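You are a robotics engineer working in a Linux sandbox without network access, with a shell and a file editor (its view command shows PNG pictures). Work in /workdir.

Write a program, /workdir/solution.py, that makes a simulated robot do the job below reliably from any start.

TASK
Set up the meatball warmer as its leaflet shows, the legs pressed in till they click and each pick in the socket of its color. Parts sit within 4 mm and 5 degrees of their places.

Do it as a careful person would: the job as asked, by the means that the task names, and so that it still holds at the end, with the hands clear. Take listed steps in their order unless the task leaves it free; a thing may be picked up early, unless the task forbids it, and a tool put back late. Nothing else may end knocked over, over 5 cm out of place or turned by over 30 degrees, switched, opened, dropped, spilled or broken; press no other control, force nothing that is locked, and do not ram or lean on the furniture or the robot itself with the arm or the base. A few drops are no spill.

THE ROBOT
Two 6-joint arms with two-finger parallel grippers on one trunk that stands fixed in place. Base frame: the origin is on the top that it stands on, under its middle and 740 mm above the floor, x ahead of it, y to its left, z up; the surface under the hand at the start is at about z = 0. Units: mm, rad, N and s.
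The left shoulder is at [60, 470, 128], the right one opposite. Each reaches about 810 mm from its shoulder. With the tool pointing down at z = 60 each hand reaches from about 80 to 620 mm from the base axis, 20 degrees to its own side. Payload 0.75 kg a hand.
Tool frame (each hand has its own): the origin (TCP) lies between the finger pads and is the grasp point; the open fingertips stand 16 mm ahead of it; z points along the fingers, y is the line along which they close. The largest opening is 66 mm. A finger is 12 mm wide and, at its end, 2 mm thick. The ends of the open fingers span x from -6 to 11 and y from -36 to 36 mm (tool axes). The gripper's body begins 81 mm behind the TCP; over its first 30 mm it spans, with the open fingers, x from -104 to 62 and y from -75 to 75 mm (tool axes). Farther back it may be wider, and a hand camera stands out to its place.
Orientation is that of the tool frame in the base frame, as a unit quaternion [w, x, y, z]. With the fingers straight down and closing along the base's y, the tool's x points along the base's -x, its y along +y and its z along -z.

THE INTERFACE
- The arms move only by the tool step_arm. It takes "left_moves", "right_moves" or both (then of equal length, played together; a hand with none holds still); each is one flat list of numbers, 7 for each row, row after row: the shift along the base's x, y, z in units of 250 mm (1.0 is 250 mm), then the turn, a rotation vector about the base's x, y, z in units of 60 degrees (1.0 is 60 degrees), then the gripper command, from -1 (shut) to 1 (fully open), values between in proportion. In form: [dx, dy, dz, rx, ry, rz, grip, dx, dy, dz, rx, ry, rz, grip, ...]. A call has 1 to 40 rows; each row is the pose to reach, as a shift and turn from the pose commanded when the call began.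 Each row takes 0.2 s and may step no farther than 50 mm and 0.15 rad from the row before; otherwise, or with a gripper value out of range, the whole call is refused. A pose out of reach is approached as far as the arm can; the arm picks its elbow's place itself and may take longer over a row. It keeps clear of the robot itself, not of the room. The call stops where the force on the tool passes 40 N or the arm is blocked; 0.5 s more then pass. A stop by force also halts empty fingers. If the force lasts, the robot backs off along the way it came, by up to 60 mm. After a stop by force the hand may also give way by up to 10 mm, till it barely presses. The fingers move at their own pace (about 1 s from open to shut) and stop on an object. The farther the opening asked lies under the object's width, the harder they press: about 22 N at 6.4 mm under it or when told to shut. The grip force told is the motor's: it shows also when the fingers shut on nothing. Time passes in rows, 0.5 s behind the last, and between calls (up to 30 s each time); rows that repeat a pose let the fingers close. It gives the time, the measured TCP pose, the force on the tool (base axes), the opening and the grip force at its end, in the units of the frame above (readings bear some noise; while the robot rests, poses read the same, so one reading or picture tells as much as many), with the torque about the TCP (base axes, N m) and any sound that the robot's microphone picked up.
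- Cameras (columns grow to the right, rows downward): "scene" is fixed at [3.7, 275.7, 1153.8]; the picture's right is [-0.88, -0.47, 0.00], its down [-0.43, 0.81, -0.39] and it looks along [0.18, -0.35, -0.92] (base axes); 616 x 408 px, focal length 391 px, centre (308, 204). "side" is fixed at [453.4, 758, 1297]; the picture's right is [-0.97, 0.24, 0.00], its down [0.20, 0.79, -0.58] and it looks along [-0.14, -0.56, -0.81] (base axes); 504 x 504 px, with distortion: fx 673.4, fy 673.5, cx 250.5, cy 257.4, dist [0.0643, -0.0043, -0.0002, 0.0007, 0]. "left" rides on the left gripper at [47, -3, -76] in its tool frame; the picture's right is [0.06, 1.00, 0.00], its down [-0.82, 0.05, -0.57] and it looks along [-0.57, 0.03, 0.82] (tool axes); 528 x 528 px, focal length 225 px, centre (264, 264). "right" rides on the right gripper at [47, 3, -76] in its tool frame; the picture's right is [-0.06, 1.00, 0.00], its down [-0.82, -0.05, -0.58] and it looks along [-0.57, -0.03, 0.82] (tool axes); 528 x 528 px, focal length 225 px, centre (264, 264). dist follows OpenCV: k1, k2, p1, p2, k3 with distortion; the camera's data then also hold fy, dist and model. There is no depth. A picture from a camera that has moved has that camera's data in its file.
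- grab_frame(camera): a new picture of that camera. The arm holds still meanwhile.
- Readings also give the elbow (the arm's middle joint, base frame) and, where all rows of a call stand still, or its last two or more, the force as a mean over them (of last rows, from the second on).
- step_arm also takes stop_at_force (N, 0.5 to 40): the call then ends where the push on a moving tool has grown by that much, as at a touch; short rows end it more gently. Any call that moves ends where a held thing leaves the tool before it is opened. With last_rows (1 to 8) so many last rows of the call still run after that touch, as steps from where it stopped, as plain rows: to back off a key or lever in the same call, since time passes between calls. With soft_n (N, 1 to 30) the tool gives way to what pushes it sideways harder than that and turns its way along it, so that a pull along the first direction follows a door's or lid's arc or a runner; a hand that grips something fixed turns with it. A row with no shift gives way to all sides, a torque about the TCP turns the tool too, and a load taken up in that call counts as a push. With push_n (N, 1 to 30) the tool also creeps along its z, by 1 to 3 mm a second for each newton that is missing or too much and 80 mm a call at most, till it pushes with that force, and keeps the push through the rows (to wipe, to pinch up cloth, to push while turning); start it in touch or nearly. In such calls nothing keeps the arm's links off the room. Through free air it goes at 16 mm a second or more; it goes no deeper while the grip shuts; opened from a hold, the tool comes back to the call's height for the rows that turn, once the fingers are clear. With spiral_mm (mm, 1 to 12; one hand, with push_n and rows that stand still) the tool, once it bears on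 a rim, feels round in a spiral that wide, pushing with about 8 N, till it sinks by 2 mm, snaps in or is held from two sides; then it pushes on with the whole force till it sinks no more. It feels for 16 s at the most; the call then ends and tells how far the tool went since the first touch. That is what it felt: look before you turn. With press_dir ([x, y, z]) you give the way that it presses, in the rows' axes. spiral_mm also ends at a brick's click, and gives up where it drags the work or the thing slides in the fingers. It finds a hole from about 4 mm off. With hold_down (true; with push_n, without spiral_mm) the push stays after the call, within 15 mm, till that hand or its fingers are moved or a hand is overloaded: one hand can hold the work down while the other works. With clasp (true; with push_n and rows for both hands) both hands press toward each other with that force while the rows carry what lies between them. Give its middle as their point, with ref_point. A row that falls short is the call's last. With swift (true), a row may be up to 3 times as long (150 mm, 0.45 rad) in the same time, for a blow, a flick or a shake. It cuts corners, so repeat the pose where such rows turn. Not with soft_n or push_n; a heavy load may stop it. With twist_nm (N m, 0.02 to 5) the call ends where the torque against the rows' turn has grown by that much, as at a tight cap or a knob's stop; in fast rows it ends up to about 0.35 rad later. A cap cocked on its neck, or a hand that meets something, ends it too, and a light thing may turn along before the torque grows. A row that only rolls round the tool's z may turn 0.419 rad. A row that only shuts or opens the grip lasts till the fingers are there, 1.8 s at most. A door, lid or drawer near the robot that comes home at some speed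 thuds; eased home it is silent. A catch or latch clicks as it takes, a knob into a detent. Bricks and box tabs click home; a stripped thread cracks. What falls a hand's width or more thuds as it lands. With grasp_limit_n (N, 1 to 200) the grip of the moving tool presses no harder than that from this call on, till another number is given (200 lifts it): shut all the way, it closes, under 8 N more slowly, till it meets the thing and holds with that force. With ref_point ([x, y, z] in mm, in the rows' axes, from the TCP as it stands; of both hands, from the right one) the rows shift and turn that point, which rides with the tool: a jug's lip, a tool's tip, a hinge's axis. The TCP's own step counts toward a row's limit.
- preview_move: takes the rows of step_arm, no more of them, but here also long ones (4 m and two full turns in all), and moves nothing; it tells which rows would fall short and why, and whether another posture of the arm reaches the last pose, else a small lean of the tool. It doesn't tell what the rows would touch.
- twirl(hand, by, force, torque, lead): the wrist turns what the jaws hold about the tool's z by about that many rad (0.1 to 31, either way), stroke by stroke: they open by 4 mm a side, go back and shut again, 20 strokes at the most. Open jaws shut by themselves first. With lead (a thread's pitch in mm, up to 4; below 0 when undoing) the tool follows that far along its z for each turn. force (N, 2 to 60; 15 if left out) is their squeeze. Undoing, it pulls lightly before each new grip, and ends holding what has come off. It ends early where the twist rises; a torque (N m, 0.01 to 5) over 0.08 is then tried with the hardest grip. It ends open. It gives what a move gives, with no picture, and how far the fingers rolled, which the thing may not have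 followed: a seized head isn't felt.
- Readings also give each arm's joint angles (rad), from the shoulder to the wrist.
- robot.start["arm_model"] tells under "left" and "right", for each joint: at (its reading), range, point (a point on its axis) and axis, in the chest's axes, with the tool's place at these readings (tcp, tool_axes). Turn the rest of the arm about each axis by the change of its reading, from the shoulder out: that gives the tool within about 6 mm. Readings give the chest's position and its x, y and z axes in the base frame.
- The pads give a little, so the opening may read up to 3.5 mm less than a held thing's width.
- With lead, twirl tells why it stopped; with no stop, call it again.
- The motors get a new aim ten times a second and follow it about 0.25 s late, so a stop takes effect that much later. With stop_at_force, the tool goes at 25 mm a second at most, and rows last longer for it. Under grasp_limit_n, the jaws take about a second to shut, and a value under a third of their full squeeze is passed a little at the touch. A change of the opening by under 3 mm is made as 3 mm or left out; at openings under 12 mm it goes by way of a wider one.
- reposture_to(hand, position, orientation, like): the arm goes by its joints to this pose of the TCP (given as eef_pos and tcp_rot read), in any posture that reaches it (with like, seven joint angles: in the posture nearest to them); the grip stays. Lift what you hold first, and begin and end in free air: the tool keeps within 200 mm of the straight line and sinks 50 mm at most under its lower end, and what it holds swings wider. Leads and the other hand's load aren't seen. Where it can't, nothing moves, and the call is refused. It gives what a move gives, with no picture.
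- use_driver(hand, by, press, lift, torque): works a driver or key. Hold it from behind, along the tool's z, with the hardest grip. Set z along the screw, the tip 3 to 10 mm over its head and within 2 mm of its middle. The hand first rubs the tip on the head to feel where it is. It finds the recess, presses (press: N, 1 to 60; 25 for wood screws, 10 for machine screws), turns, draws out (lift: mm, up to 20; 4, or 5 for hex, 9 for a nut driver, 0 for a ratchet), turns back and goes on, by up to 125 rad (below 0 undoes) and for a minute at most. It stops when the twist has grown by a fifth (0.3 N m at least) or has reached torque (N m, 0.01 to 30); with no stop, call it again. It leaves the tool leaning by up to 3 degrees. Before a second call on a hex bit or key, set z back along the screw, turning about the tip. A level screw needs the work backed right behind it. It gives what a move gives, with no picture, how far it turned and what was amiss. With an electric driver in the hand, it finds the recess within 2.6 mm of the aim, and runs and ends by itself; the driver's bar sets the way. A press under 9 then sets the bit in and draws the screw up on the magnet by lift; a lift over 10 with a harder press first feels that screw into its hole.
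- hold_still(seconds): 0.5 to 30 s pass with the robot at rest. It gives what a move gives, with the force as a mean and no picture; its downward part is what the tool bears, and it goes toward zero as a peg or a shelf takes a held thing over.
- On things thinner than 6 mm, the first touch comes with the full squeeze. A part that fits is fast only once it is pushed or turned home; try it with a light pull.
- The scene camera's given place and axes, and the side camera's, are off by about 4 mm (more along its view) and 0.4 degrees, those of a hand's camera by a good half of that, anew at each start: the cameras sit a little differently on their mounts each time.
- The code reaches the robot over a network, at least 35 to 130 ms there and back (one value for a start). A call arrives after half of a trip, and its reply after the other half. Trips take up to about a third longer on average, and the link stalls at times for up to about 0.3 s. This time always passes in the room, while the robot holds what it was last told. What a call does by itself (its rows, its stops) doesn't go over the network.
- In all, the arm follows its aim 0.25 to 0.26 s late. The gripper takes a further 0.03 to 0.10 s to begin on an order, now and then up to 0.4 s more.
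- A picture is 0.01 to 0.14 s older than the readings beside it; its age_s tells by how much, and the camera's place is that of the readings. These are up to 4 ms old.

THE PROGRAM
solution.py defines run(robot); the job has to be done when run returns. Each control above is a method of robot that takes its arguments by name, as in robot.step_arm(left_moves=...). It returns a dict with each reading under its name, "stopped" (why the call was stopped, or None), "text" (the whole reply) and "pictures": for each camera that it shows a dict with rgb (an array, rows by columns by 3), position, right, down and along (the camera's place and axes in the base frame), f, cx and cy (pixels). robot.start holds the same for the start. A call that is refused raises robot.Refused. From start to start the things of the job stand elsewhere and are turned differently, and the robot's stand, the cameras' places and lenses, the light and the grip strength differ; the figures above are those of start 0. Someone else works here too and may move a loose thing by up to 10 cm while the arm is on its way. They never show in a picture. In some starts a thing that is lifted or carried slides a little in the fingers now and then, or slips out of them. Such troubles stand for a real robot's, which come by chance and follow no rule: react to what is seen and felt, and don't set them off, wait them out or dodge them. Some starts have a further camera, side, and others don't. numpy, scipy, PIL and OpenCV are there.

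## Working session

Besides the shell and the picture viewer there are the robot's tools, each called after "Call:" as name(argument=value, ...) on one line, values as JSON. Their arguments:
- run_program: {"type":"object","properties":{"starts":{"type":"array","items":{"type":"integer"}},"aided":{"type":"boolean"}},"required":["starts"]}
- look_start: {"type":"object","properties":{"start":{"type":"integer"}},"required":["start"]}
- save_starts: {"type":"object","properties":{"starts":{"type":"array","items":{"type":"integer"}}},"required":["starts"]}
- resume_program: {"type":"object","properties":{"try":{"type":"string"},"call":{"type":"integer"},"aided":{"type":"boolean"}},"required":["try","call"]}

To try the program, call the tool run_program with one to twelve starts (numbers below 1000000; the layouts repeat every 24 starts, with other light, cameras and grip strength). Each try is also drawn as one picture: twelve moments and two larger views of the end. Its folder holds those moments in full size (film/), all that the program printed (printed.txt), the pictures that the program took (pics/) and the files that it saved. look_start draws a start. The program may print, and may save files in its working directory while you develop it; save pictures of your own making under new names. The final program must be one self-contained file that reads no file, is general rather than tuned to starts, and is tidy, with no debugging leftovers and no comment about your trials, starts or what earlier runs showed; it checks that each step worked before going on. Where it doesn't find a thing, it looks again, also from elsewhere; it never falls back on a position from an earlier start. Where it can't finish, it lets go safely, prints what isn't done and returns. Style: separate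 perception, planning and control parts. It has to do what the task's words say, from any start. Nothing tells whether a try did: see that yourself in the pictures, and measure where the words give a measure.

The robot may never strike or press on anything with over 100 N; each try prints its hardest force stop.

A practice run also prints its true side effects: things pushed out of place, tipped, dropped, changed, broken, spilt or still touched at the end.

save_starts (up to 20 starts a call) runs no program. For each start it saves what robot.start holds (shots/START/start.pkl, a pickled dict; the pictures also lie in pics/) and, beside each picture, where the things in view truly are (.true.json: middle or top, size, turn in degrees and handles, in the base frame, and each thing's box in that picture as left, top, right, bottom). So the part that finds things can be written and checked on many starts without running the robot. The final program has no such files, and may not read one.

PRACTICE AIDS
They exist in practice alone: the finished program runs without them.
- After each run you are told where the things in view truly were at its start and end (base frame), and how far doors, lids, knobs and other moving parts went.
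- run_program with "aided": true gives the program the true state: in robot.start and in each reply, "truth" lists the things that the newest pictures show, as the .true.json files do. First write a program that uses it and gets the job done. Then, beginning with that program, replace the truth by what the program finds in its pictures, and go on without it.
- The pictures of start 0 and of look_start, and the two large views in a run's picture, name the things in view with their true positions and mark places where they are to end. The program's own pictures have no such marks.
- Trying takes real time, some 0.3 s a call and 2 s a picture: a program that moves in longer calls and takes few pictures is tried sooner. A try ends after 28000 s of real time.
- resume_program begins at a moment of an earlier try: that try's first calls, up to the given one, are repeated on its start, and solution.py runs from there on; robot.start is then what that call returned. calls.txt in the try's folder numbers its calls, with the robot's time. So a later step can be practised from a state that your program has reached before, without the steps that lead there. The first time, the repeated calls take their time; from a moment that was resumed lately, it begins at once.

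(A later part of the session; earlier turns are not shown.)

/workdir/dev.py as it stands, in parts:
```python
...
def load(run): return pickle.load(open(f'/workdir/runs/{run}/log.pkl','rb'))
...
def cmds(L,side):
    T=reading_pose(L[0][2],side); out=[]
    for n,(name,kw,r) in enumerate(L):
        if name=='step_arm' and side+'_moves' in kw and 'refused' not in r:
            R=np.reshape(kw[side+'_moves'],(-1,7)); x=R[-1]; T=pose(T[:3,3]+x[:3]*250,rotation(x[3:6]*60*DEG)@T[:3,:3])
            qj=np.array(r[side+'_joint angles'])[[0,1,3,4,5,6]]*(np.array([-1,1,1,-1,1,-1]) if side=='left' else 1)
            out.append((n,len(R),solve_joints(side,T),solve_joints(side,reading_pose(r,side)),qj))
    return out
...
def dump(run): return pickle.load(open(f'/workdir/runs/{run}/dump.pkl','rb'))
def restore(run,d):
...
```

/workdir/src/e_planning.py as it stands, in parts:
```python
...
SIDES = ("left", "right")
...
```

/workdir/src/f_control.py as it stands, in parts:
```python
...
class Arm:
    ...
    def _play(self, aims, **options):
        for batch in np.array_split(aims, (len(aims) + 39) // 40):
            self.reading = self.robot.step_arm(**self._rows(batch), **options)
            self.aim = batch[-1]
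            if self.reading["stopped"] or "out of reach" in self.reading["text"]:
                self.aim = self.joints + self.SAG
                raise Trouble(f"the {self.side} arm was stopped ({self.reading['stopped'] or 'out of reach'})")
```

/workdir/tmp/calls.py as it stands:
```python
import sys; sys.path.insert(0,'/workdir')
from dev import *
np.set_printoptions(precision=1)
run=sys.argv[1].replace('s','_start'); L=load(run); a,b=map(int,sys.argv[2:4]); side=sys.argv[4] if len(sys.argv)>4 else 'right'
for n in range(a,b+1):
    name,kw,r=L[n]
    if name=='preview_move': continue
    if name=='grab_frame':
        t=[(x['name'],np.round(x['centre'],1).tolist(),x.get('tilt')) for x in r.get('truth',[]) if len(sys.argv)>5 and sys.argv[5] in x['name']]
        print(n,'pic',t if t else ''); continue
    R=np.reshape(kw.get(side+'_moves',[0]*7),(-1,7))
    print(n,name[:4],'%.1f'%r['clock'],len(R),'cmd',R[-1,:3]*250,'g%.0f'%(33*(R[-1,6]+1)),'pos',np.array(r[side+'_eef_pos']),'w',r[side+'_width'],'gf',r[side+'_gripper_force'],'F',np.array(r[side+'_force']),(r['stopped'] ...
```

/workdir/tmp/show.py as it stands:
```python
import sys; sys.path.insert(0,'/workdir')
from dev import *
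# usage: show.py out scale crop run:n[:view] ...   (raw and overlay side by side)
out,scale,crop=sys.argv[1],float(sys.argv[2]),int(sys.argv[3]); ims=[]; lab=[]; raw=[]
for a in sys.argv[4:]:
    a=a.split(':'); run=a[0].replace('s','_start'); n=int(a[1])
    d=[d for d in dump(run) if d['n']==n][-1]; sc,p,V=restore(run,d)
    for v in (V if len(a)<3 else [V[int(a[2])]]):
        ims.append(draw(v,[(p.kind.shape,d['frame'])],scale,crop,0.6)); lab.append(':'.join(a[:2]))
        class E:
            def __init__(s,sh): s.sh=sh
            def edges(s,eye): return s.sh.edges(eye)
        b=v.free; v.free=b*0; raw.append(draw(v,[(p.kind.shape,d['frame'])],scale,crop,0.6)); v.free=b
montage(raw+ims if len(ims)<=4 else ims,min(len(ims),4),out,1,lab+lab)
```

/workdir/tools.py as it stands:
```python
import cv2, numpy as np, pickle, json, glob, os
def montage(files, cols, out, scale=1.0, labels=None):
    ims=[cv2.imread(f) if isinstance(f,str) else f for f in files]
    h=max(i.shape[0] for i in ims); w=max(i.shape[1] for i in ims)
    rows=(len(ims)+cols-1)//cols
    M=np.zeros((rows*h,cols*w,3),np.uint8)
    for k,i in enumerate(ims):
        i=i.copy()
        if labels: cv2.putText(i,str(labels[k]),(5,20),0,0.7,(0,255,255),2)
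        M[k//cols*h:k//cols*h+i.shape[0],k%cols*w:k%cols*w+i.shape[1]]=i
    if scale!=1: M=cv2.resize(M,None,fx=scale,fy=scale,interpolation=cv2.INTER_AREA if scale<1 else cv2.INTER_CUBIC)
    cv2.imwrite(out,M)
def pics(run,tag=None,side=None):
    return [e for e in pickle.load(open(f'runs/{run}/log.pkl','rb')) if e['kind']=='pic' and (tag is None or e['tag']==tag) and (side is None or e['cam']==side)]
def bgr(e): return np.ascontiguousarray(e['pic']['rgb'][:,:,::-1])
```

View /workdir/tmp/v.png

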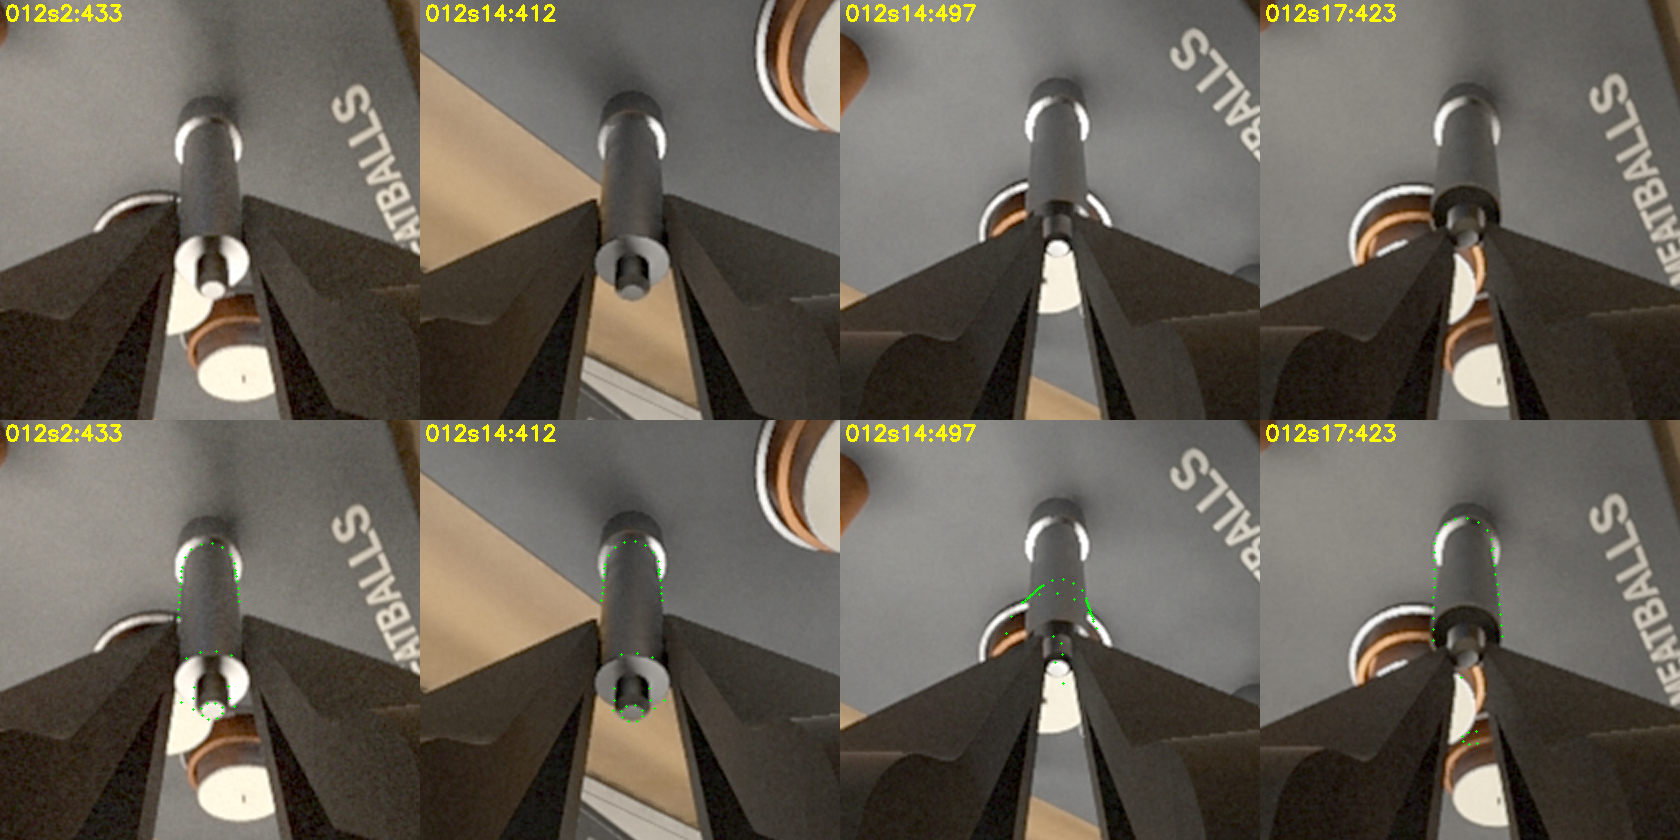

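```bash
cd /workdir && for s in 2 14 22; do echo == $s; awk '/LOCATED pot ring/{f=1} /LOCATED .* pick/{f=0} f' runs/012_start$s/trace.txt | grep -v -e search -e register -e preview -e "stops so far" -e grips -e PUT -e "measure.* [13] merit" | cut -c6-140 ; done
```

```text
== 2
 660.8 LOCATED pot ring left [-91.6 433.6   9.6] tilt [0.7 8.6] yaw 43.62
 660.8   plan left 2.23 grasp 27 to [333.4 -47.5  86.4] [0. 0. 1.] q [-0.  -0.1  2.5 -0.5  0.7  1.6]
 673.8     home_in 3 [-0.5  0.7  2. ] [ 0.2  0.2 -0.1]
 678.7   TAKEN pot ring width 16.30 in hand [ 0.1  0.1 -0.3  0.3  0.1 -0.3]
 685.4     load [-0.4  0.1 -0.7 -0.4 -0.7 -1.9] width 16.30 q [-1.1  0.6  1.   0.2  1.4 -1.1]
 687.6     home_in 2 [-0.2 -0.4  0.8] [ 0.   0.1 -0. ]
 689.8     lower False 2 [ 1.1 -0.2  3.9] F [ 4.  -5.7  6.3]
 691.7     load [ 1.4 -0.1 -1.2 -0.7 -0.8 -3.6] width 16.30 q [-1.1  0.6  1.   0.1  1.4 -1.1]
 695.5     home_in 3 [0.1 0.3 2.3] [-0.2 -0.5 -0. ]
 697.9     lower True 2 [ 0.7  0.1 -1.7] F [ 2.7 -6.7  5.6]
 711.5       measure pot ring 2 merit 0.70 moved [-1.1  0.1 -0.4] [ 0.1  0.2 -0.1]
 711.5 LOCATED pot ring left [-0.6  0.5 84.7] tilt [-0.1  0.1] yaw -119.90
 711.5 DONE pot ring 0.84
 721.7       measure pot 2 merit 0.72 moved [0.8 1.9 0.5] [ 0.7  0.1 -0.8]
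 721.7 LOCATED pot left [ 95.2 331.3   9.7] tilt [ 0.5 -0.2] yaw -89.71
 721.7   plan left 1.87 grasp 32 to [332.8 -47.   86.4] [0. 0. 1.] q [-0.6  0.2  1.9 -0.   0.9  0.2]
 734.4     home_in 4 [-0.2  1.   1.3] [ 0.2 -0.1  0.3]
 739.0   TAKEN pot width 2.50 in hand [-0.4 -0.1  0.5 -0.1  0.2  0. ]
 746.6     load [-0.2 -0.3  0.6  0.8  0.3  0. ] width 2.50 q [-1.1  0.6  0.8 -0.2  1.6  1.2]
 749.3     home_in 2 [ 0.5 -0.2  0.8] [0.2 0.5 0.4]
 752.0     lower True 3 [0.1 1.4 0. ] F [  6.7 -10.5   5.1]
 766.4       measure pot 2 merit 0.71 moved [-0.7 -0.3 -0.2] [-0.4  0.3 -0.2]
 766.4 LOCATED pot left [-1.2  1.3 86.4] tilt [-0.  -0.2] yaw 179.97
 766.4 DONE pot 0.32
 775.7       measure lid 2 merit 0.78 moved [ 2.7  1.1 -0.7] [ 0.5 -0.7  5.5]
 775.7 LOCATED lid left [-23.1 230.3  10.1] tilt [-0.2 -0.1] yaw 5.55
 775.7   plan left 1.80 grasp 1 to [332.2 -46.1 148.4] [0. 0. 1.] q [-0.7  0.1  2.2 -0.5  0.6  1.1]
 786.8     home_in 3 [-0.8  0.3  2.3] [ 0.1 -0.2 -0.1]
 791.5   TAKEN lid width 27.00 in hand [-0.4  0.  -1.1 -0.  -0.2 -0.2]
 797.7     load [ 0.  -0.4 -1.2 -0.  -0.2 -0.2] width 27.00 q [-1.1  0.5  0.9  0.   1.2 -0.1]
 800.4     home_in 2 [ 0.1  0.2 -0.6] [-0.1  0.4  0.2]
 802.5     lower True 2 [ 0.5 -0.6  0.1] F [  6.4 -12.4   8.8]
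 815.2       measure lid 2 merit 0.76 moved [-0.6 -0.8 -0.3] [0.2 0.7 4.9]
 815.2 LOCATED lid left [ -1.2   0.2 148.3] tilt [ 0.1 -0.1] yaw -55.06
 815.2 DONE lid 0.37
 827.5       measure red pick 2 merit 0.60 moved [ 0.1 -0.5 -0.7] [-0.2 -0.4  5. ]
== 14
 768.5 LOCATED pot ring left [-121.5  379.9   10.6] tilt [-0.2 -0.1] yaw -14.82
 768.5   plan left 2.66 grasp 49 to [ 334.  -101.2   86.4] [0. 0. 1.] q [-0.4 -0.2  2.6 -0.9  0.6  1.7]
 779.2     home_in 3 [-0.1 -1.   2.5] [-0.2  0.   0. ]
 783.9   TAKEN pot ring width 18.20 in hand [-0.5 -0.1  0.  -0.2 -0.   0. ]
 791.3     load [-0.3  0.1 -0.   0.6 -0.4  1.5] width 18.20 q [-1.   0.7  1.  -0.   1.   0.1]
 794.6     home_in 3 [-0.   0.4 -0.3] [-0.   0.4  0.2]
 796.5     lower True 2 [-0.2 -0.3 -1.5] F [ 3.3 -5.6  3.9]
 808.4       measure pot ring 2 merit 0.68 moved [ 0.8  1.7 -0.3] [ 0.  -0.4 -0. ]
 808.4 LOCATED pot ring left [ 0.2  0.1 84.9] tilt [ 0.1 -0. ] yaw 119.99
 808.4 DONE pot ring 0.77
 818.5       measure pot 2 merit 0.69 moved [-0.1 -0.1  0.2] [-0.5  0.5  0.4]
 818.5 LOCATED pot left [ 61.9 375.5   9.9] tilt [-0.2 -0. ] yaw -75.45
 818.5   plan left 2.26 grasp 39 to [ 334.2 -101.1   86.4] [0. 0. 1.] q [-0.8  0.1  2.   0.5  1.2 -2.1]
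 830.8     home_in 3 [0.1 0.9 2. ] [-0.2 -0.2  0.1]
 835.5   TAKEN pot width 3.30 in hand [-0.1 -0.1 -0.1 -0.2  0.  -0.1]
 843.9     load [ 0.4  0.7 -0.3 -0.6  0.3  0.9] width 3.30 q [-1.1  0.6  0.9  0.1  1.1 -0.3]
 849.6     home_in 6 [-0.9  0.8  1.3] [0.3 0.  0. ]
 850.5     lower False 1 [-0.1  0.7 10.6] F [ 1.2 -1.3  1.2]
 852.1     load [ 0.5  0.8 -0.4 -0.8  0.5  1.3] width 3.30 q [-1.1  0.6  0.9  0.1  1.1 -0.3]
 855.7     home_in 3 [-0.3 -0.5  4.1] [ 0.1  0.1 -0.3]
 858.6     lower True 3 [-0.5 -1.2  0.7] F [  7.  -13.    7.2]
 874.6       measure pot 2 merit 0.74 moved [ 1.6  0.7 -0.7] [-0.8  0.2  0.4]
 874.6 LOCATED pot left [ 1.2  0.2 86.3] tilt [-0.2 -0.3] yaw -179.75
 874.6 DONE pot 0.28
 884.1       measure lid 2 merit 0.81 moved [-0.4  0.1  0.7] [-0.2  0.1 -1. ]
 884.1 LOCATED lid left [-31.1 249.8   9.2] tilt [-0.1 -0. ] yaw -0.07
 884.1   plan right 2.06 grasp 2 to [ 335.1 -101.1  148.4] [0. 0. 1.] q [ 1.1  0.8  1.1  0.5  0.7 -0.7]
 898.3       measure lid 2 merit 0.82 moved [-0.2  0.2  0.4] [-0.  -0.   3.4]
 898.3 LOCATED lid left [-31.3 250.    9.6] tilt [-0.1  0. ] yaw 3.31
 905.2 TROUBLE in take the lid has been moved
 918.2       measure lid 2 merit 0.09 moved [-0.6  4.5 -5.5] [  0.4 -10.2   0.1]
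 926.6 found lid[304. 216.  30.]
 926.6 TROUBLE in locate the lid is not where it was
 937.1       measure lid 2 merit 0.76 moved [0.6 0.1 0.4] [ 0.2 -0.  -0.1]
 937.1 LOCATED lid left [-31.2 317.4   9.8] tilt [-0.2 -0.1] yaw 2.47
 937.1   plan left 2.06 grasp 2 to [ 335.1 -101.1  148.4] [0. 0. 1.] q [-1.1 -0.   2.4  1.2  0.6 -1.8]
 947.7     home_in 5 [0.6 0.  1.4] [ 0.1 -0.1  0.2]
 952.3   TAKEN lid width 27.10 in hand [-0.9 -0.   0.3 -0.1  0.1 -0.1]
 959.5     load [-0.1  0.1  0.2  0.   0.2 -0.1] width 27.10 q [-1.1  0.5  1.   0.   1.  -0.1]
 965.6     home_in 6 [-1.5  0.5 -3.1] [-0.   0.2 -0.1]
 967.4     lower True 2 [-0.9 -0.3  1.8] F [ 2.5 -5.1  3.7]
 979.7       measure lid 2 merit 0.62 moved [ 0.5  1.4 -1.3] [ 0.4 -0.1  1.6]
 979.7 LOCATED lid left [  0.9   1.2 148.9] tilt [-0.5  0.1] yaw -58.48
 979.7 DONE lid 0.37
 992.0       measure red pick 2 merit 0.66 moved [-0.3  0.3 -1.1] [ 0.  -1.  -0.1]
== 22
 588.8 LOCATED pot ring left [-207.5  251.7    5.5] tilt [-4.8  0.1] yaw 1.97
 588.8   plan left 2.29 grasp 3 to [340.6 -48.8  86.4] [0. 0. 1.] q [-1.  -0.1  2.4 -0.3  1.   2.3]
 603.6     home_in 3 [-0.2  0.   2.1] [0.  0.  0.1]
 608.3   TAKEN pot ring width 17.80 in hand [ 0.1  0.1 -0.7  0.1  0.1 -0.3]
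 618.1     load [-1.  -0.1 -0.6 -0.1  0.5 -1.6] width 17.80 q [-1.2  0.6  1.   0.   1.2 -0.1]
 620.7     home_in 2 [ 0.4 -0.1  0.7] [-0.1  0.4 -0.1]
 622.6     lower True 2 [ 0.2  0.1 -1.4] F [  5.1 -11.5   5.6]
 636.6       measure pot ring 2 merit 0.80 moved [ 0.3  0.1 -0.5] [0.4 0.2 0.3]
 636.6 LOCATED pot ring left [ 0.6  0.3 84.8] tilt [0. 0.] yaw 0.13
 636.6 DONE pot ring 0.82
 647.7       measure pot 2 merit 0.80 moved [ 0.2  0.3 -0.3] [ 0.3 -0.3 -0.8]
 647.7 LOCATED pot left [-17.  429.2   8.7] tilt [ 0.6 13.9] yaw -16.52
 647.7   plan left 1.97 grasp 52 to [341.1 -48.5  86.4] [0. 0. 1.] q [ 0.1 -0.1  2.4 -0.5  0.9  0.7]
 659.3     home_in 3 [0.6 0.6 2.7] [-0.1 -0.1 -0.1]
 664.0   TAKEN pot width 3.50 in hand [-0.4  0.1 -0.8  0.1  0.   0.1]
 671.4     load [ 0.4 -0.1 -0.6 -1.   0.1 -1.5] width 3.50 q [-1.1  0.7  0.8  0.1  1.7 -1.1]
 674.4     home_in 2 [-0.1 -0.   0.5] [-0.1  0.3  0.2]
 676.4     lower False 2 [-1.5  0.7  5.9] F [-5.   8.3 -5.5]
 678.2     load [ 0.5 -0.2 -0.7 -1.1 -0.  -1.6] width 3.50 q [-1.1  0.6  0.8  0.1  1.6 -1. ]
 685.1     home_in 7 [ 0.2 -1.1  0.4] [ 0.1 -0.  -0. ]
 687.7     lower True 3 [ 0.2 -0.6  0.8] F [ 10.8 -17.9   3. ]
 705.2       measure pot 2 merit 0.76 moved [ 1.1 -0.8 -1. ] [-0.5 -0.1 -0.3]
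 705.2 LOCATED pot left [ 1.6 -0.5 86.3] tilt [ 0.1 -0.1] yaw 179.64
 705.2 DONE pot 0.44
 714.6       measure lid 2 merit 0.88 moved [ 0.7 -0.  -0.2] [ 0.3 -0.3 -4.4]
 714.6 LOCATED lid left [-30.8 228.    9.1] tilt [-0.   0.1] yaw -4.39
 714.6   plan left 1.79 grasp 1 to [342.1 -49.3 148.4] [0. 0. 1.] q [-1.   0.1  2.2  0.5  0.6 -1. ]
 723.0     home_in 3 [-1.1  0.3  1.3] [-0.1  0.5  0.1]
 727.8   TAKEN lid width 26.70 in hand [-0.6 -0.3 -1.6 -0.4  0.2  0.1]
 734.0     load [ 1.3 -0.2 -1.1  0.   0.  -0.1] width 26.70 q [-1.1  0.6  0.9 -0.   1.3 -0. ]
 737.6     home_in 3 [-0.2 -0.  -2.3] [-0.1  0.3 -0.1]
 739.4     lower True 2 [0.4 0.4 0.4] F [ 4.2 -9.8  7.5]
 753.9       measure lid 2 merit 0.83 moved [ 0.5 -0.6 -0.4] [-0.1  0.3 -0.9]
 753.9 LOCATED lid left [  2.4  -0.7 148.4] tilt [0.1 0.1] yaw -60.82
 753.9 DONE lid 0.27
 765.9       measure red pick 2 merit 0.66 moved [ 1.5  1.3 -2.1] [ 1.4 -6.   1.1]
```

```bash
cd /workdir && for s in 2 14 22; do echo == $s; awk '/LOCATED .* pick/{f=1} f' runs/012_start$s/trace.txt | grep -v -e search -e register -e preview -e "stops so far" -e grips -e PUT  | cut -c1-150 | head -24; done
```

```text
== 2
 578  827.5 LOCATED red pick right [  19.5 -210.5   16. ] tilt [ -0.5 -57.3] yaw -8.38
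 578  827.5   plan right 3.93 grasp 2 to [95.3 -1.6  5.8] [0.9 0.5 0. ] q [0.2 0.  2.3 0.4 0.7 1.4]
 581  841.2       measure red pick 3 merit 0.66 moved [-0.5 -0.1 -0.6] [-0.6 -0.8 -4.1]
 581  841.2       measure red pick 1 merit 0.74 moved [-0.  -0.1  0. ] [-0.  -0.2 -0.4]
 586  847.3     home_in 4 [-0.2 -0.6  0.6] [-0.1 -0.2  0.2]
 590  852.1   TAKEN red pick width 11.00 in hand [-0.2  0.2 -1.1 -0.1 -0.1 -0.2]
 594  865.1       measure red pick 1 merit 0.59 moved [0.4 0.2 0. ] [-0.2  0.4 -0.1]
 594  865.1       measure red pick 1 merit 0.62 moved [0.9 0.7 3.3] [ 0.1  5.2 -1.5]
 594  865.1     load [-1.1  0.3 -2.3  1.3  5.1  0.4] width 11.00 q [1.3 1.  0.7 0.2 1.7 0.7]
 599  870.8     home_in 5 [0.1 0.5 0.6] [-0.3 -0.1 -0.1]
 600  871.8     lower True 1 [0.3 0.8 1.3] F [-1.2 -5.1  4.7]
 610  885.5       measure red pick 2 merit 0.59 moved [-1.2 -0.  -0.8] [-1.7  0.9  3.8]
 610  885.5 LOCATED red pick right [-238.    44.6    7.3] tilt [48.8 30. ] yaw 134.02
 610  885.5   plan left 3.13 grasp 2 to [278.6  67.6  22. ] [0. 0. 1.] q [-1.1  0.5  1.7 -0.4  1.  -1.5]
 618  902.7       measure red pick 2 merit 0.60 moved [-0.5 -0.9  2.4] [ 0.  -0.2 -3.8]
 618  902.7 LOCATED red pick left [-238.5   43.7    9.5] tilt [48.8 30. ] yaw -160.59
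 621  910.3       measure red pick 3 merit 0.61 moved [-0.6 -1.   2.3] [ 0.  -0.1 -2.3]
 621  910.3       measure red pick 1 merit 0.65 moved [-0.2 -0.2 -0.2] [-0.   0.2  0.2]
 625  916.3     home_in 3 [-0.4  0.4  2.3] [ 0.1  0.2 -0.2]
 629  921.0   TAKEN red pick width 11.00 in hand [ 0.6  0.4 -0.5  0.2  0.2 -0.2]
 633  934.3       measure red pick 1 merit 0.53 moved [-0.4  0.2  0.4] [0.2 0.7 0.1]
 633  934.3       measure red pick 1 merit 0.62 moved [-0.7 10.3  2.4] [-0.4 13.   0.6]
 633  934.3     load [-0.2 -0.3 -5.2 -0.2 13.2 -0.7] width 11.00 q [-0.8  0.   2.2 -1.8  0.7  2.2]
 636  939.8     home_in 3 [-0.2 -0.3  3.5] [ 0.2 -0.2 -0.1]
== 14
 682  992.0 LOCATED red pick right [  16.2 -209.3   14.2] tilt [ -2.  -57.3] yaw -9.80
 682  992.0   plan right 4.43 grasp 2 to [ 95.3 -31.6   5.8] [0.9 0.5 0. ] q [-0.  -0.   2.4  0.5  0.7  1.3]
 685 1006.8       measure red pick 3 merit 0.67 moved [-0.7 -0.  -0.2] [-1.  -0.1 -5.3]
 685 1006.8       measure red pick 1 merit 0.75 moved [-0.  -0.1  0.2] [-0.  -0.2 -0.4]
 689 1012.1     home_in 3 [ 0.3 -0.1  1.9] [ 0.2  0.1 -0. ]
 693 1016.6   TAKEN red pick width 10.90 in hand [ 0.5 -0.2 -0.4  0.  -0.1  0.1]
 697 1029.1       measure red pick 1 merit 0.59 moved [ 0.2 -0.  -0.1] [-0.3  0.2 -0.1]
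 697 1029.1       measure red pick 1 merit 0.61 moved [ 0.3 -0.  -1.1] [-0.4 -0.8 -0.4]
 697 1029.1     load [ 0.3 -0.1 -0.4  0.2  0.1 -0.2] width 10.90 q [1.2 0.8 1.  0.2 1.6 0.7]
 700 1032.1     home_in 3 [ 0.  -0.3  1.1] [0.2 0.1 0.2]
 701 1033.1     lower True 1 [-0.8 -0.2  0.5] F [1.6 4.2 3.5]
 711 1046.8       measure red pick 2 merit 0.64 moved [0.6 1.3 0.1] [ 0.2 -0.2  3.3]
 711 1046.8 LOCATED red pick right [-239.3   69.8    6.1] tilt [49.8 28.4] yaw 118.59
 711 1046.8   plan left 2.73 grasp 1 to [279.5  14.   22. ] [0. 0. 1.] q [-1.1  0.6  1.6 -0.6  1.1 -1.3]
 719 1066.3       measure red pick 2 merit 0.67 moved [ 1.   0.3 -0.4] [ 0.3  1.3 -5. ]
 719 1066.3 LOCATED red pick left [-238.4   70.3    7.1] tilt [49.9 28.1] yaw -92.56
 722 1069.3       measure red pick 3 merit 0.63 moved [ 0.8  0.4 -0.1] [-0.   0.8 -2.5]
 722 1069.3       measure red pick 1 merit 0.61 moved [-0.2 -0.  -0.1] [-0.   0.1 -0. ]
 726 1074.4     home_in 3 [-0.8  0.7  2.2] [-0.1  0.   0.1]
 730 1079.1   TAKEN red pick width 10.90 in hand [ 0.2  0.1  0.5 -0.2  0.2 -0.2]
 734 1089.6       measure red pick 1 merit 0.53 moved [ 0.2  0.7 -0.7] [0.2 0.4 0.1]
 734 1089.6       measure red pick 1 merit 0.67 moved [-0.2 10.5  0.1] [-0.4 11.3  0.1]
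 734 1089.6     load [ 2.5 -0.1 -3.8 -0.  11.5 -0.6] width 10.90 q [-0.9  0.1  2.  -1.4  0.6  1.8]
 739 1096.3     home_in 5 [ 0.3 -0.   0.5] [0.  0.1 0.3]
== 22
 525  765.9 LOCATED red pick right [  25.  -210.4    8.6] tilt [ -2.5 -57. ] yaw -30.84
 525  765.9   plan right 4.48 grasp 2 to [95.3 -1.6  5.8] [0.9 0.5 0. ] q [0.3 0.  2.3 0.3 0.6 1.6]
 528  779.7       measure red pick 3 merit 0.58 moved [-0.4 -0.7  0.7] [-2.1  4.2 -0.9]
 528  779.7       measure red pick 1 merit 0.67 moved [-0.1 -0.4  0.3] [ 0.  -0.2 -0.3]
 532  784.8     home_in 3 [0.  0.1 2.8] [-0.1 -0.1  0.1]
 536  789.5   TAKEN red pick width 10.80 in hand [-1.7  0.1  1.5 -0.2 -0.6 -0.2]
 540  802.9       measure red pick 1 merit 0.50 moved [-1.5 -1.1  0.6] [-0.2  1.8  0.6]
 540  802.9       measure red pick 1 merit 0.59 moved [-3.1 -2.   1.6] [-0.4 -0.8  0.3]
 540  802.9     load [ 2.4  0.1  0.9 -0.3 -1.4 -0.6] width 10.80 q [1.3 1.  0.7 0.2 1.8 0.8]
 544  807.1     home_in 4 [ 0.3 -0.2  0.4] [ 0.2  0.1 -0.2]
 545  808.2     lower True 1 [-0.7  0.1  0.3] F [ 5.3 17.6 -0.7]
 555  821.7       measure red pick 2 merit 0.65 moved [0.3 1.6 0.3] [0.4 0.6 4.8]
 555  821.7 LOCATED red pick right [-246.5   47.     6.4] tilt [49.7 28.4] yaw 130.55
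 555  821.7 TROUBLE in plan no grasp takes the red pick to its place
 561  835.6       measure red pick 2 merit 0.63 moved [-0.  -0.1 -0.1] [ 0.1 -0.7 -1.1]
 561  835.6 LOCATED red pick right [-246.6   47.1    5.6] tilt [49.8 28.3] yaw 123.45
 561  835.6   plan left 3.44 grasp 1 to [286.1  66.4  22. ] [0. 0. 1.] q [-1.1  0.5  1.7 -0.6  1.1 -1.3]
 569  853.3       measure red pick 2 merit 0.71 moved [-0.2 -0.7  1.9] [-0.4 -0.3 -4.4]
 569  853.3 LOCATED red pick left [-246.6   46.1    7.1] tilt [49.6 28.6] yaw -49.41
 572  860.8       measure red pick 3 merit 0.68 moved [-0.1 -0.4  2.2] [-0.   0.4 -3.6]
 572  860.8       measure red pick 1 merit 0.64 moved [ 0.1  0.1 -0.3] [0.  0.2 0. ]
 576  866.4     home_in 3 [0.1 0.  1.8] [ 0.1  0.2 -0. ]
 580  870.9   TAKEN red pick width 10.80 in hand [-0.4 -0.2 -0.4  0.  -0.   0.2]
 584  881.2       measure red pick 1 merit 0.58 moved [-0.2  0.6 -0.8] [-0.5  1.3  0.2]
```

```bash
cd /workdir && python3 tmp/show.py tmp/v.png 1.5 420 012s2:581 012s2:594 012s2:633 012s14:734; python3 tmp/calls.py 012s2 633 660 left "red pick" | cut -c1-170
```

```text
633 pic [('red pick', [278.0, 63.0, 129.0], 0)]
634 step 938.1 13 cmd [  0.8  -4.4 -12.3] g0 pos [279.   73.8 146.2] w 11.0 gf 25.2 F [ 0.3 -2.3  3.6] 
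635 step 939.1 2 cmd [-0.9  0.8 -4.2] g0 pos [277.3  74.9 142.1] w 11.0 gf 24.8 F [ 1.1 -0.9  4.6] 
636 step 939.8 1 cmd [ 3.1 -2.4  2.3] g0 pos [278.3  74.6 141.5] w 11.0 gf 25.1 F [-5.2  4.   3.4] 
637 step 941.0 3 cmd [ -4.2   1.5 -13.1] g0 pos [278.6  73.8 131.5] w 11.0 gf 24.4 F [ 0.8 -1.6  4.1] 
638 step 942.0 2 cmd [-0.4 -0.1 -6. ] g0 pos [277.9  73.3 125.8] w 11.0 gf 24.7 F [ 1.2 -0.9  4.8] 
639 step 942.9 2 cmd [ 1.5  0.9 -6. ] g0 pos [277.1  73.  120.6] w 11.0 gf 25.1 F [ 0.8 -0.7  4.3] 
640 step 944.1 3 cmd [-0.3 -0.1 -6. ] g0 pos [277.1  73.3 113.8] w 11.0 gf 25.2 F [ 1.4 -1.2  4.1] 
641 step 945.1 2 cmd [ 0.1  0.1 -6. ] g0 pos [277.5  74.1 108.2] w 11.0 gf 25.2 F [ 0.9 -2.3  4.8] 
642 step 945.8 1 cmd [ 0.5 -2.3  6. ] g0 pos [277.7  74.2 108.2] w 11.0 gf 25.1 F [-0.4  0.9 -2.5] 
643 step 946.8 1 cmd [0. 0. 0.] g24 pos [277.7  74.2 108.3] w 23.9 gf 0.0 F [ 0.5  0.2 -1.1]  heard: thud
644 step 950.1 14 cmd [-0.  -0.7 51.8] g24 pos [277.4  72.9 154.1] w 23.9 gf 0.0 F [-0.4 -0.8 -7.5] 
645 step 951.9 1 cmd [0. 0. 0.] g66 pos [277.3  72.9 154.3] w 65.7 gf 0.1 F [ 0.6 -0.7  1.2] 
647 step 955.2 13 cmd [ 5.7 25.7 42.9] g66 pos [284.9  99.5 204.2] w 65.7 gf 0.0 F [-5.1  6.5 -3.4] 
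648 pic [('red pick', [291.0, 73.0, 25.0], 98)]
650 step 959.3 15 cmd [-41.  -18.9   1.4] g66 pos [243.8  80.2 206.1] w 65.7 gf 0.1 F [-1.7  7.1 -2.2] 
651 pic [('red pick', [291.0, 73.0, 25.0], 98)]
653 step 964.3 15 cmd [42.7 73.9 75.8] g66 pos [285.1 152.1 281.6] w 65.7 gf 0.0 F [-4.3  3.2 -4.1] 
654 pic [('red pick', [291.0, 73.0, 25.0], 98)]
656 step 968.0 15 cmd [-39.8 -71.6  15.3] g66 pos [247.8  81.  296.9] w 65.7 gf 0.1 F [-2.6  8.7 -5.9] 
657 pic [('red pick', [291.0, 73.0, 25.0], 98)]
659 step 975.1 15 cmd [  46.2   30.6 -151.2] g66 pos [292.2 110.6 150.5] w 65.7 gf 0.0 F [-0.5  0.6  3.5] 
660 pic [('red pick', [291.0, 73.0, 25.0], 98)]
```

View /workdir/tmp/v.png

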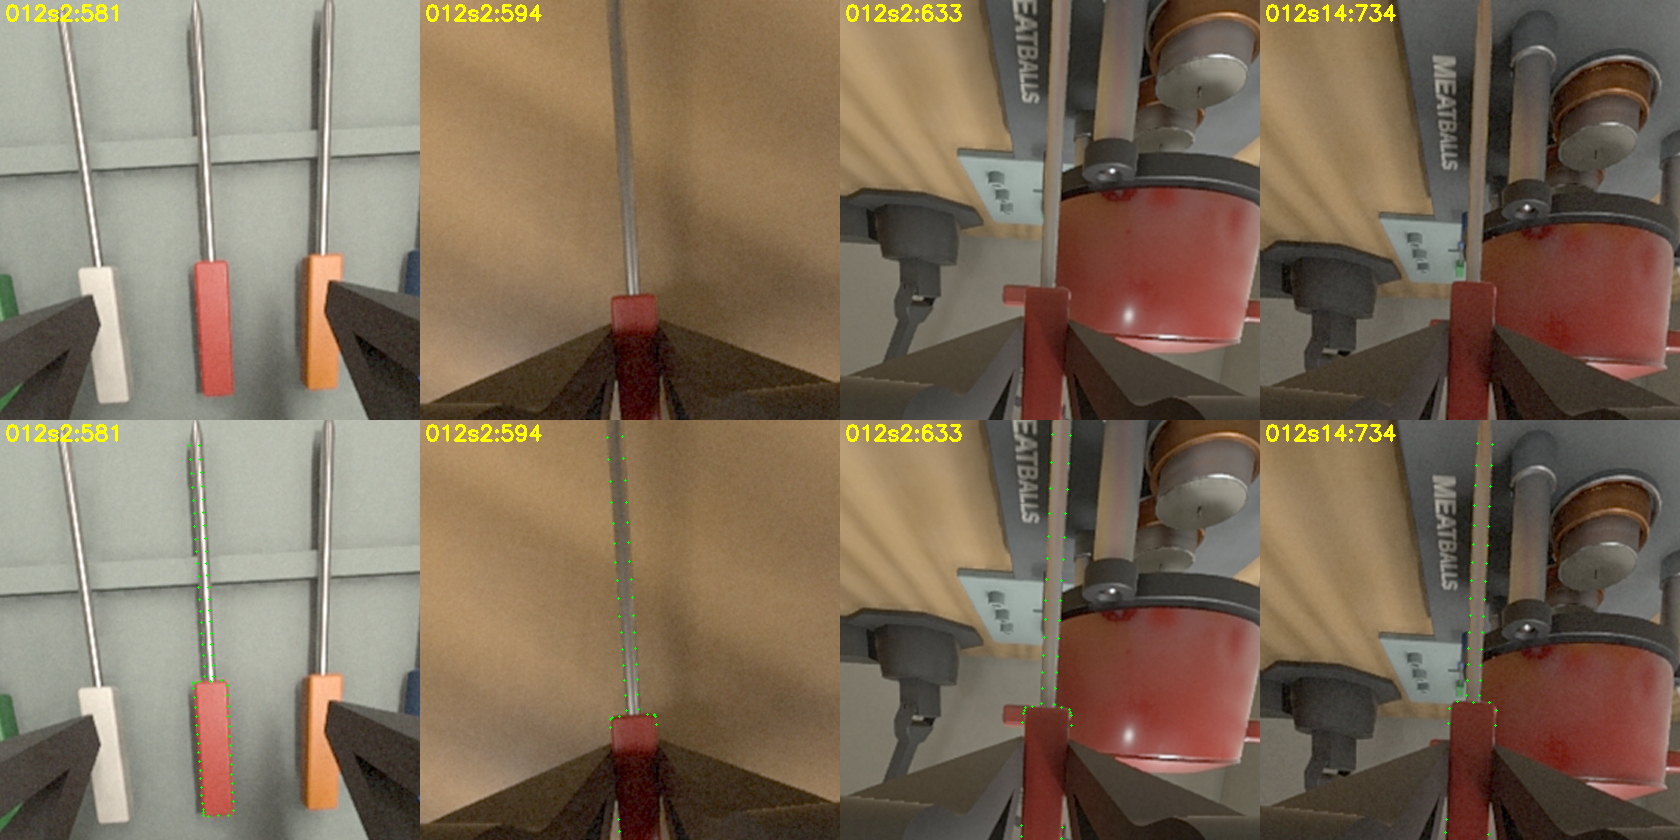

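```bash
cd /workdir && cat > tmp/prev.py <<'EOF'
import sys,re,collections; sys.path.insert(0,'/workdir')
from dev import *
out=collections.Counter(); ex={}
for run in sys.argv[1:]:
    L=load(run.replace('s','_start'))
    for n,(name,kw,r) in enumerate(L):
        t=r.get('text','')
        if (name=='preview_move' and 'short' in t) or (name=='step_arm' and 'out of reach' in t):
            t=' '.join(l for l in t.split('\n') if not l.startswith(('clock','left_','right_','chest')))
            k=name+re.sub(r'[-\d.]+','#',t)[:200]; out[k]+=1; ex[k]=(run,n,t[:420])
for k,c in out.most_common(8): print(c,ex[k])
EOF
python3 tmp/prev.py 012s2 012s14 012s22; python3 - <<'EOF'
import sys; sys.path.insert(0,'/workdir')
from dev import *
ims=[]
for run,n in (('012_start14',734),('012_start22',584),('012_start2',633)):
    d=[d for d in dump(run) if d['n']==n][0]; sc,p,V=restore(run,d); ims.append((255*(V[0].rgb[:,:,::-1]/255.)**.7).astype(np.uint8))
montage(ims,3,'tmp/v.png')
EOF
```

```text
6 ('012s2', 941, 'right hand would fall short: row 12, 13, 14, 15 (row 12: joint 6 at its end (1 is at the shoulder); short by 2.0 mm and 1.361 rad; another posture of the arm reaches the last pose)')
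5 ('012s14', 828, "right hand would fall short: row 4 (row 4: the arm would meet the robot's body; short by 11.0 mm and 0.105 rad; no clear posture reaches the last pose from here; it does with the tool turned by [-0.192, 0.157, -0.087] rad about the base axes)")
5 ('012s2', 942, 'right hand would fall short: row 12, 13, 14, 15, 16 (row 12: joint 6 at its end (1 is at the shoulder); short by 2.0 mm and 1.1 rad; another posture of the arm reaches the last pose)')
5 ('012s2', 943, 'right hand would fall short: row 14, 15, 16, 17, 18, 19 (row 14: joint 6 at its end (1 is at the shoulder); short by 2.0 mm and 0.89 rad; another posture of the arm reaches the last pose)')
2 ('012s2', 723, 'right hand would fall short: row 16, 17 (row 16: joint 6 at its end (1 is at the shoulder); short by 4.0 mm and 1.641 rad; another posture of the arm reaches the last pose)')
2 ('012s2', 733, "right hand out of reach, approached as far as the arm can: row 1 (row 1: the arm would meet the robot's body; short by 3.0 mm and 0.017 rad) right joints allow a turn about the tool's z of: [0.873, -5.061]")
2 ('012s22', 403, "left hand would fall short: row 5 (row 5: the arm would meet the robot's body; short by 5.0 mm and 0.157 rad; no clear posture reaches the last pose from here; it does with the tool turned by [-0.192, 0.175, -0.07] rad about the base axes)")
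1 ('012s2', 837, "right hand would fall short: row 15, 16, 17, 18, 19 (row 15: the arm would meet the robot's body; short by 42.0 mm and 5.952 rad; no clear posture reaches the last pose from here; it does with the tool turned by [0.227, 0.14, 0.017] rad about the base axes)")
```

View /workdir/tmp/v.png

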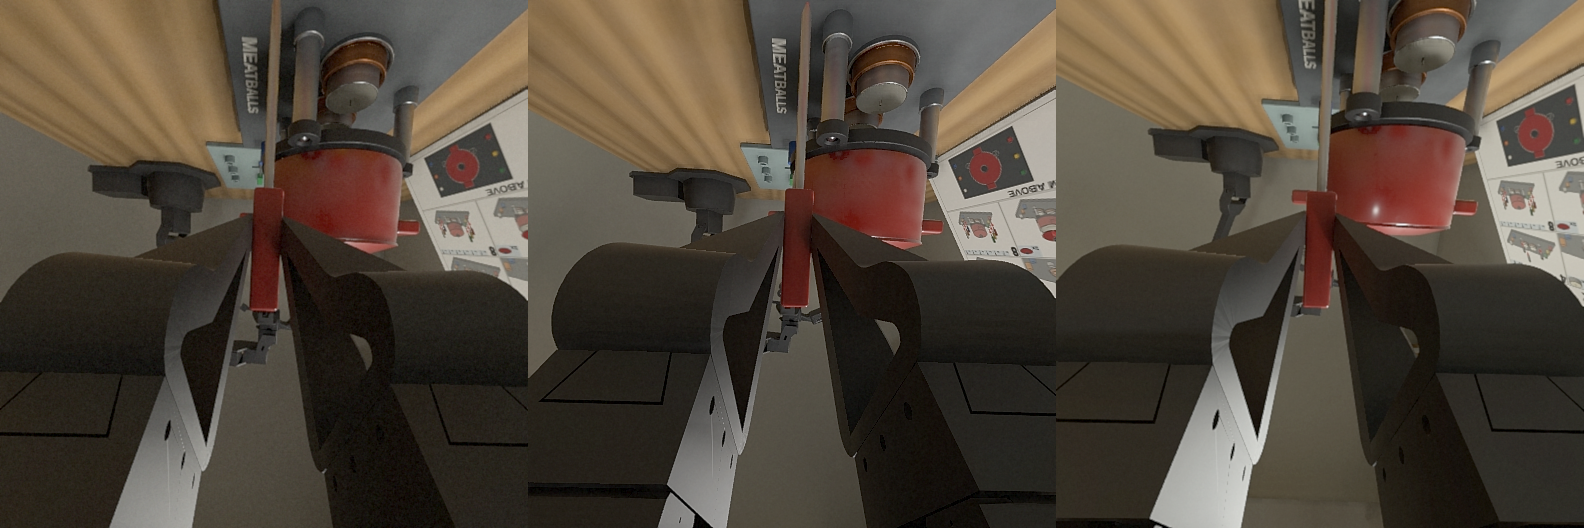

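```bash
cd /workdir && cat > tmp/post.py <<'EOF'
import sys; sys.path.insert(0,'/workdir')
from dev import *
for run in sys.argv[1:]:
    L=load(run.replace('s','_start'))
    for side in SIDES:
        C=cmds(L,side); bad=[c for c in C if np.abs(c[3]-c[4]).max()>.1]
        print(run,side,len(C),len(bad),[(c[0],c[3],c[4]) for c in bad[:1]],'max q1',max(abs(c[4][0]) for c in C))
EOF
python3 tmp/post.py 012s2 012s14 012s22; awk '$1>=715 && $1<=740' runs/012_start2/trace.txt | cut -c1-170 | grep -v -e measure -e register | head -24; python3 -c "
import pickle;s=pickle.load(open('/workdir/shots/0/start.pkl','rb'));print([j['range'] for j in s['arm_model']['right']['joints']] if isinstance(s['arm_model']['right'],dict) and 'joints' in s['arm_model']['right'] else s['arm_model']['right'])" | cut -c1-600
```

```text
012s2 left 157 0 [] max q1 1.283
012s2 right 483 0 [] max q1 1.339
012s14 left 175 0 [] max q1 1.271
012s14 right 331 0 [] max q1 1.295
012s22 left 160 0 [] max q1 1.257
012s22 right 333 0 [] max q1 1.279
 717 1067.0     home_in 3 [0.2 0.  2.9] [-0.  -0.   0.2]
 720 1070.3     grips True 11.00
 721 1072.1   TAKEN orange pick width 11.00 in hand [ 0.3  0.2 -0.3  0.3 -0.3  0. ]
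 722 1072.1 preview_move right hand would fall short: row 13, 14 (row 13: joint 6 at its end (1 is at the shoulder); short by 4.0 mm an
 723 1072.1 preview_move right hand would fall short: row 16, 17 (row 16: joint 6 at its end (1 is at the shoulder); short by 4.0 mm an
 724 1072.1 preview_move right hand would fall short: row 19, 20, 21, 22 (row 19: joint 6 at its end (1 is at the shoulder); short by 3
 727 1082.4     travel option 1
 728 1082.4     load [-0.1  0.4 -2.4  0.7  7.9  0.6] width 11.00 q [ 1.3  0.   2.1 -1.3  1.   1.9]
 730 1086.2 step_arm right hand out of reach, approached as far as the arm can: row 2 (row 2: the arm would meet the robot's body; short by 5.0 mm and 0.017 rad)
 730 1086.2 TROUBLE in home_in the right arm was stopped (out of reach)
 730 1086.2 TROUBLE in put the right arm was stopped (out of reach)
 732 1088.0 step_arm heard: thud
 733 1088.8 step_arm right hand out of reach, approached as far as the arm can: row 1 (row 1: the arm would meet the robot's body; short by 3.0 mm and 0.017 rad)
 733 1088.8 TROUBLE in assemble the right arm was stopped (out of reach)
 740 1098.0 LOCATED yellow pick right [ 141.3 -211.1   12.6] tilt [ -2.  -57.2] yaw -158.49
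 740 1098.0   plan right 3.97 grasp 1 to [118.4 -84.7   5.8] [0.5 0.9 0. ] q [0.1 0.4 1.7 0.5 1.1 1.4]
{'at': [0.41085, -0.39811, 0.0, 1.9162, 0.0, 1.6359, 0.40806], 'range': [[-3.05433, 3.05433], [-1.81514, 1.22173], [0.0, 0.0], [0.03491, 3.10669], [-3.05433, 3.05433], [-1.8326, 2.19911], [-3.05433, 3.05433]], 'point': [[60.0, -470.0, -48.0], [60.0, -470.0, 0.0], [60.0, -470.0, 0.0], [3.7, -494.5, 299.7], [186.8, -414.8, 310.2], [278.3, -374.9, 315.5], [277.2, -375.4, 210.7]], 'axis': [[0.0, 0.0, 1.0], [-0.3994, 0.9168, 0.0], [0.0, 0.0, 0.0], [-0.3994, 0.9168, 0.0], [0.9155, 0.3989, 0.0527], [-0.3994, 0.9168, -0.0001], [-0.0113, -0.005, -0.9999]], 'slides': [False, False, False, False, False, 
```

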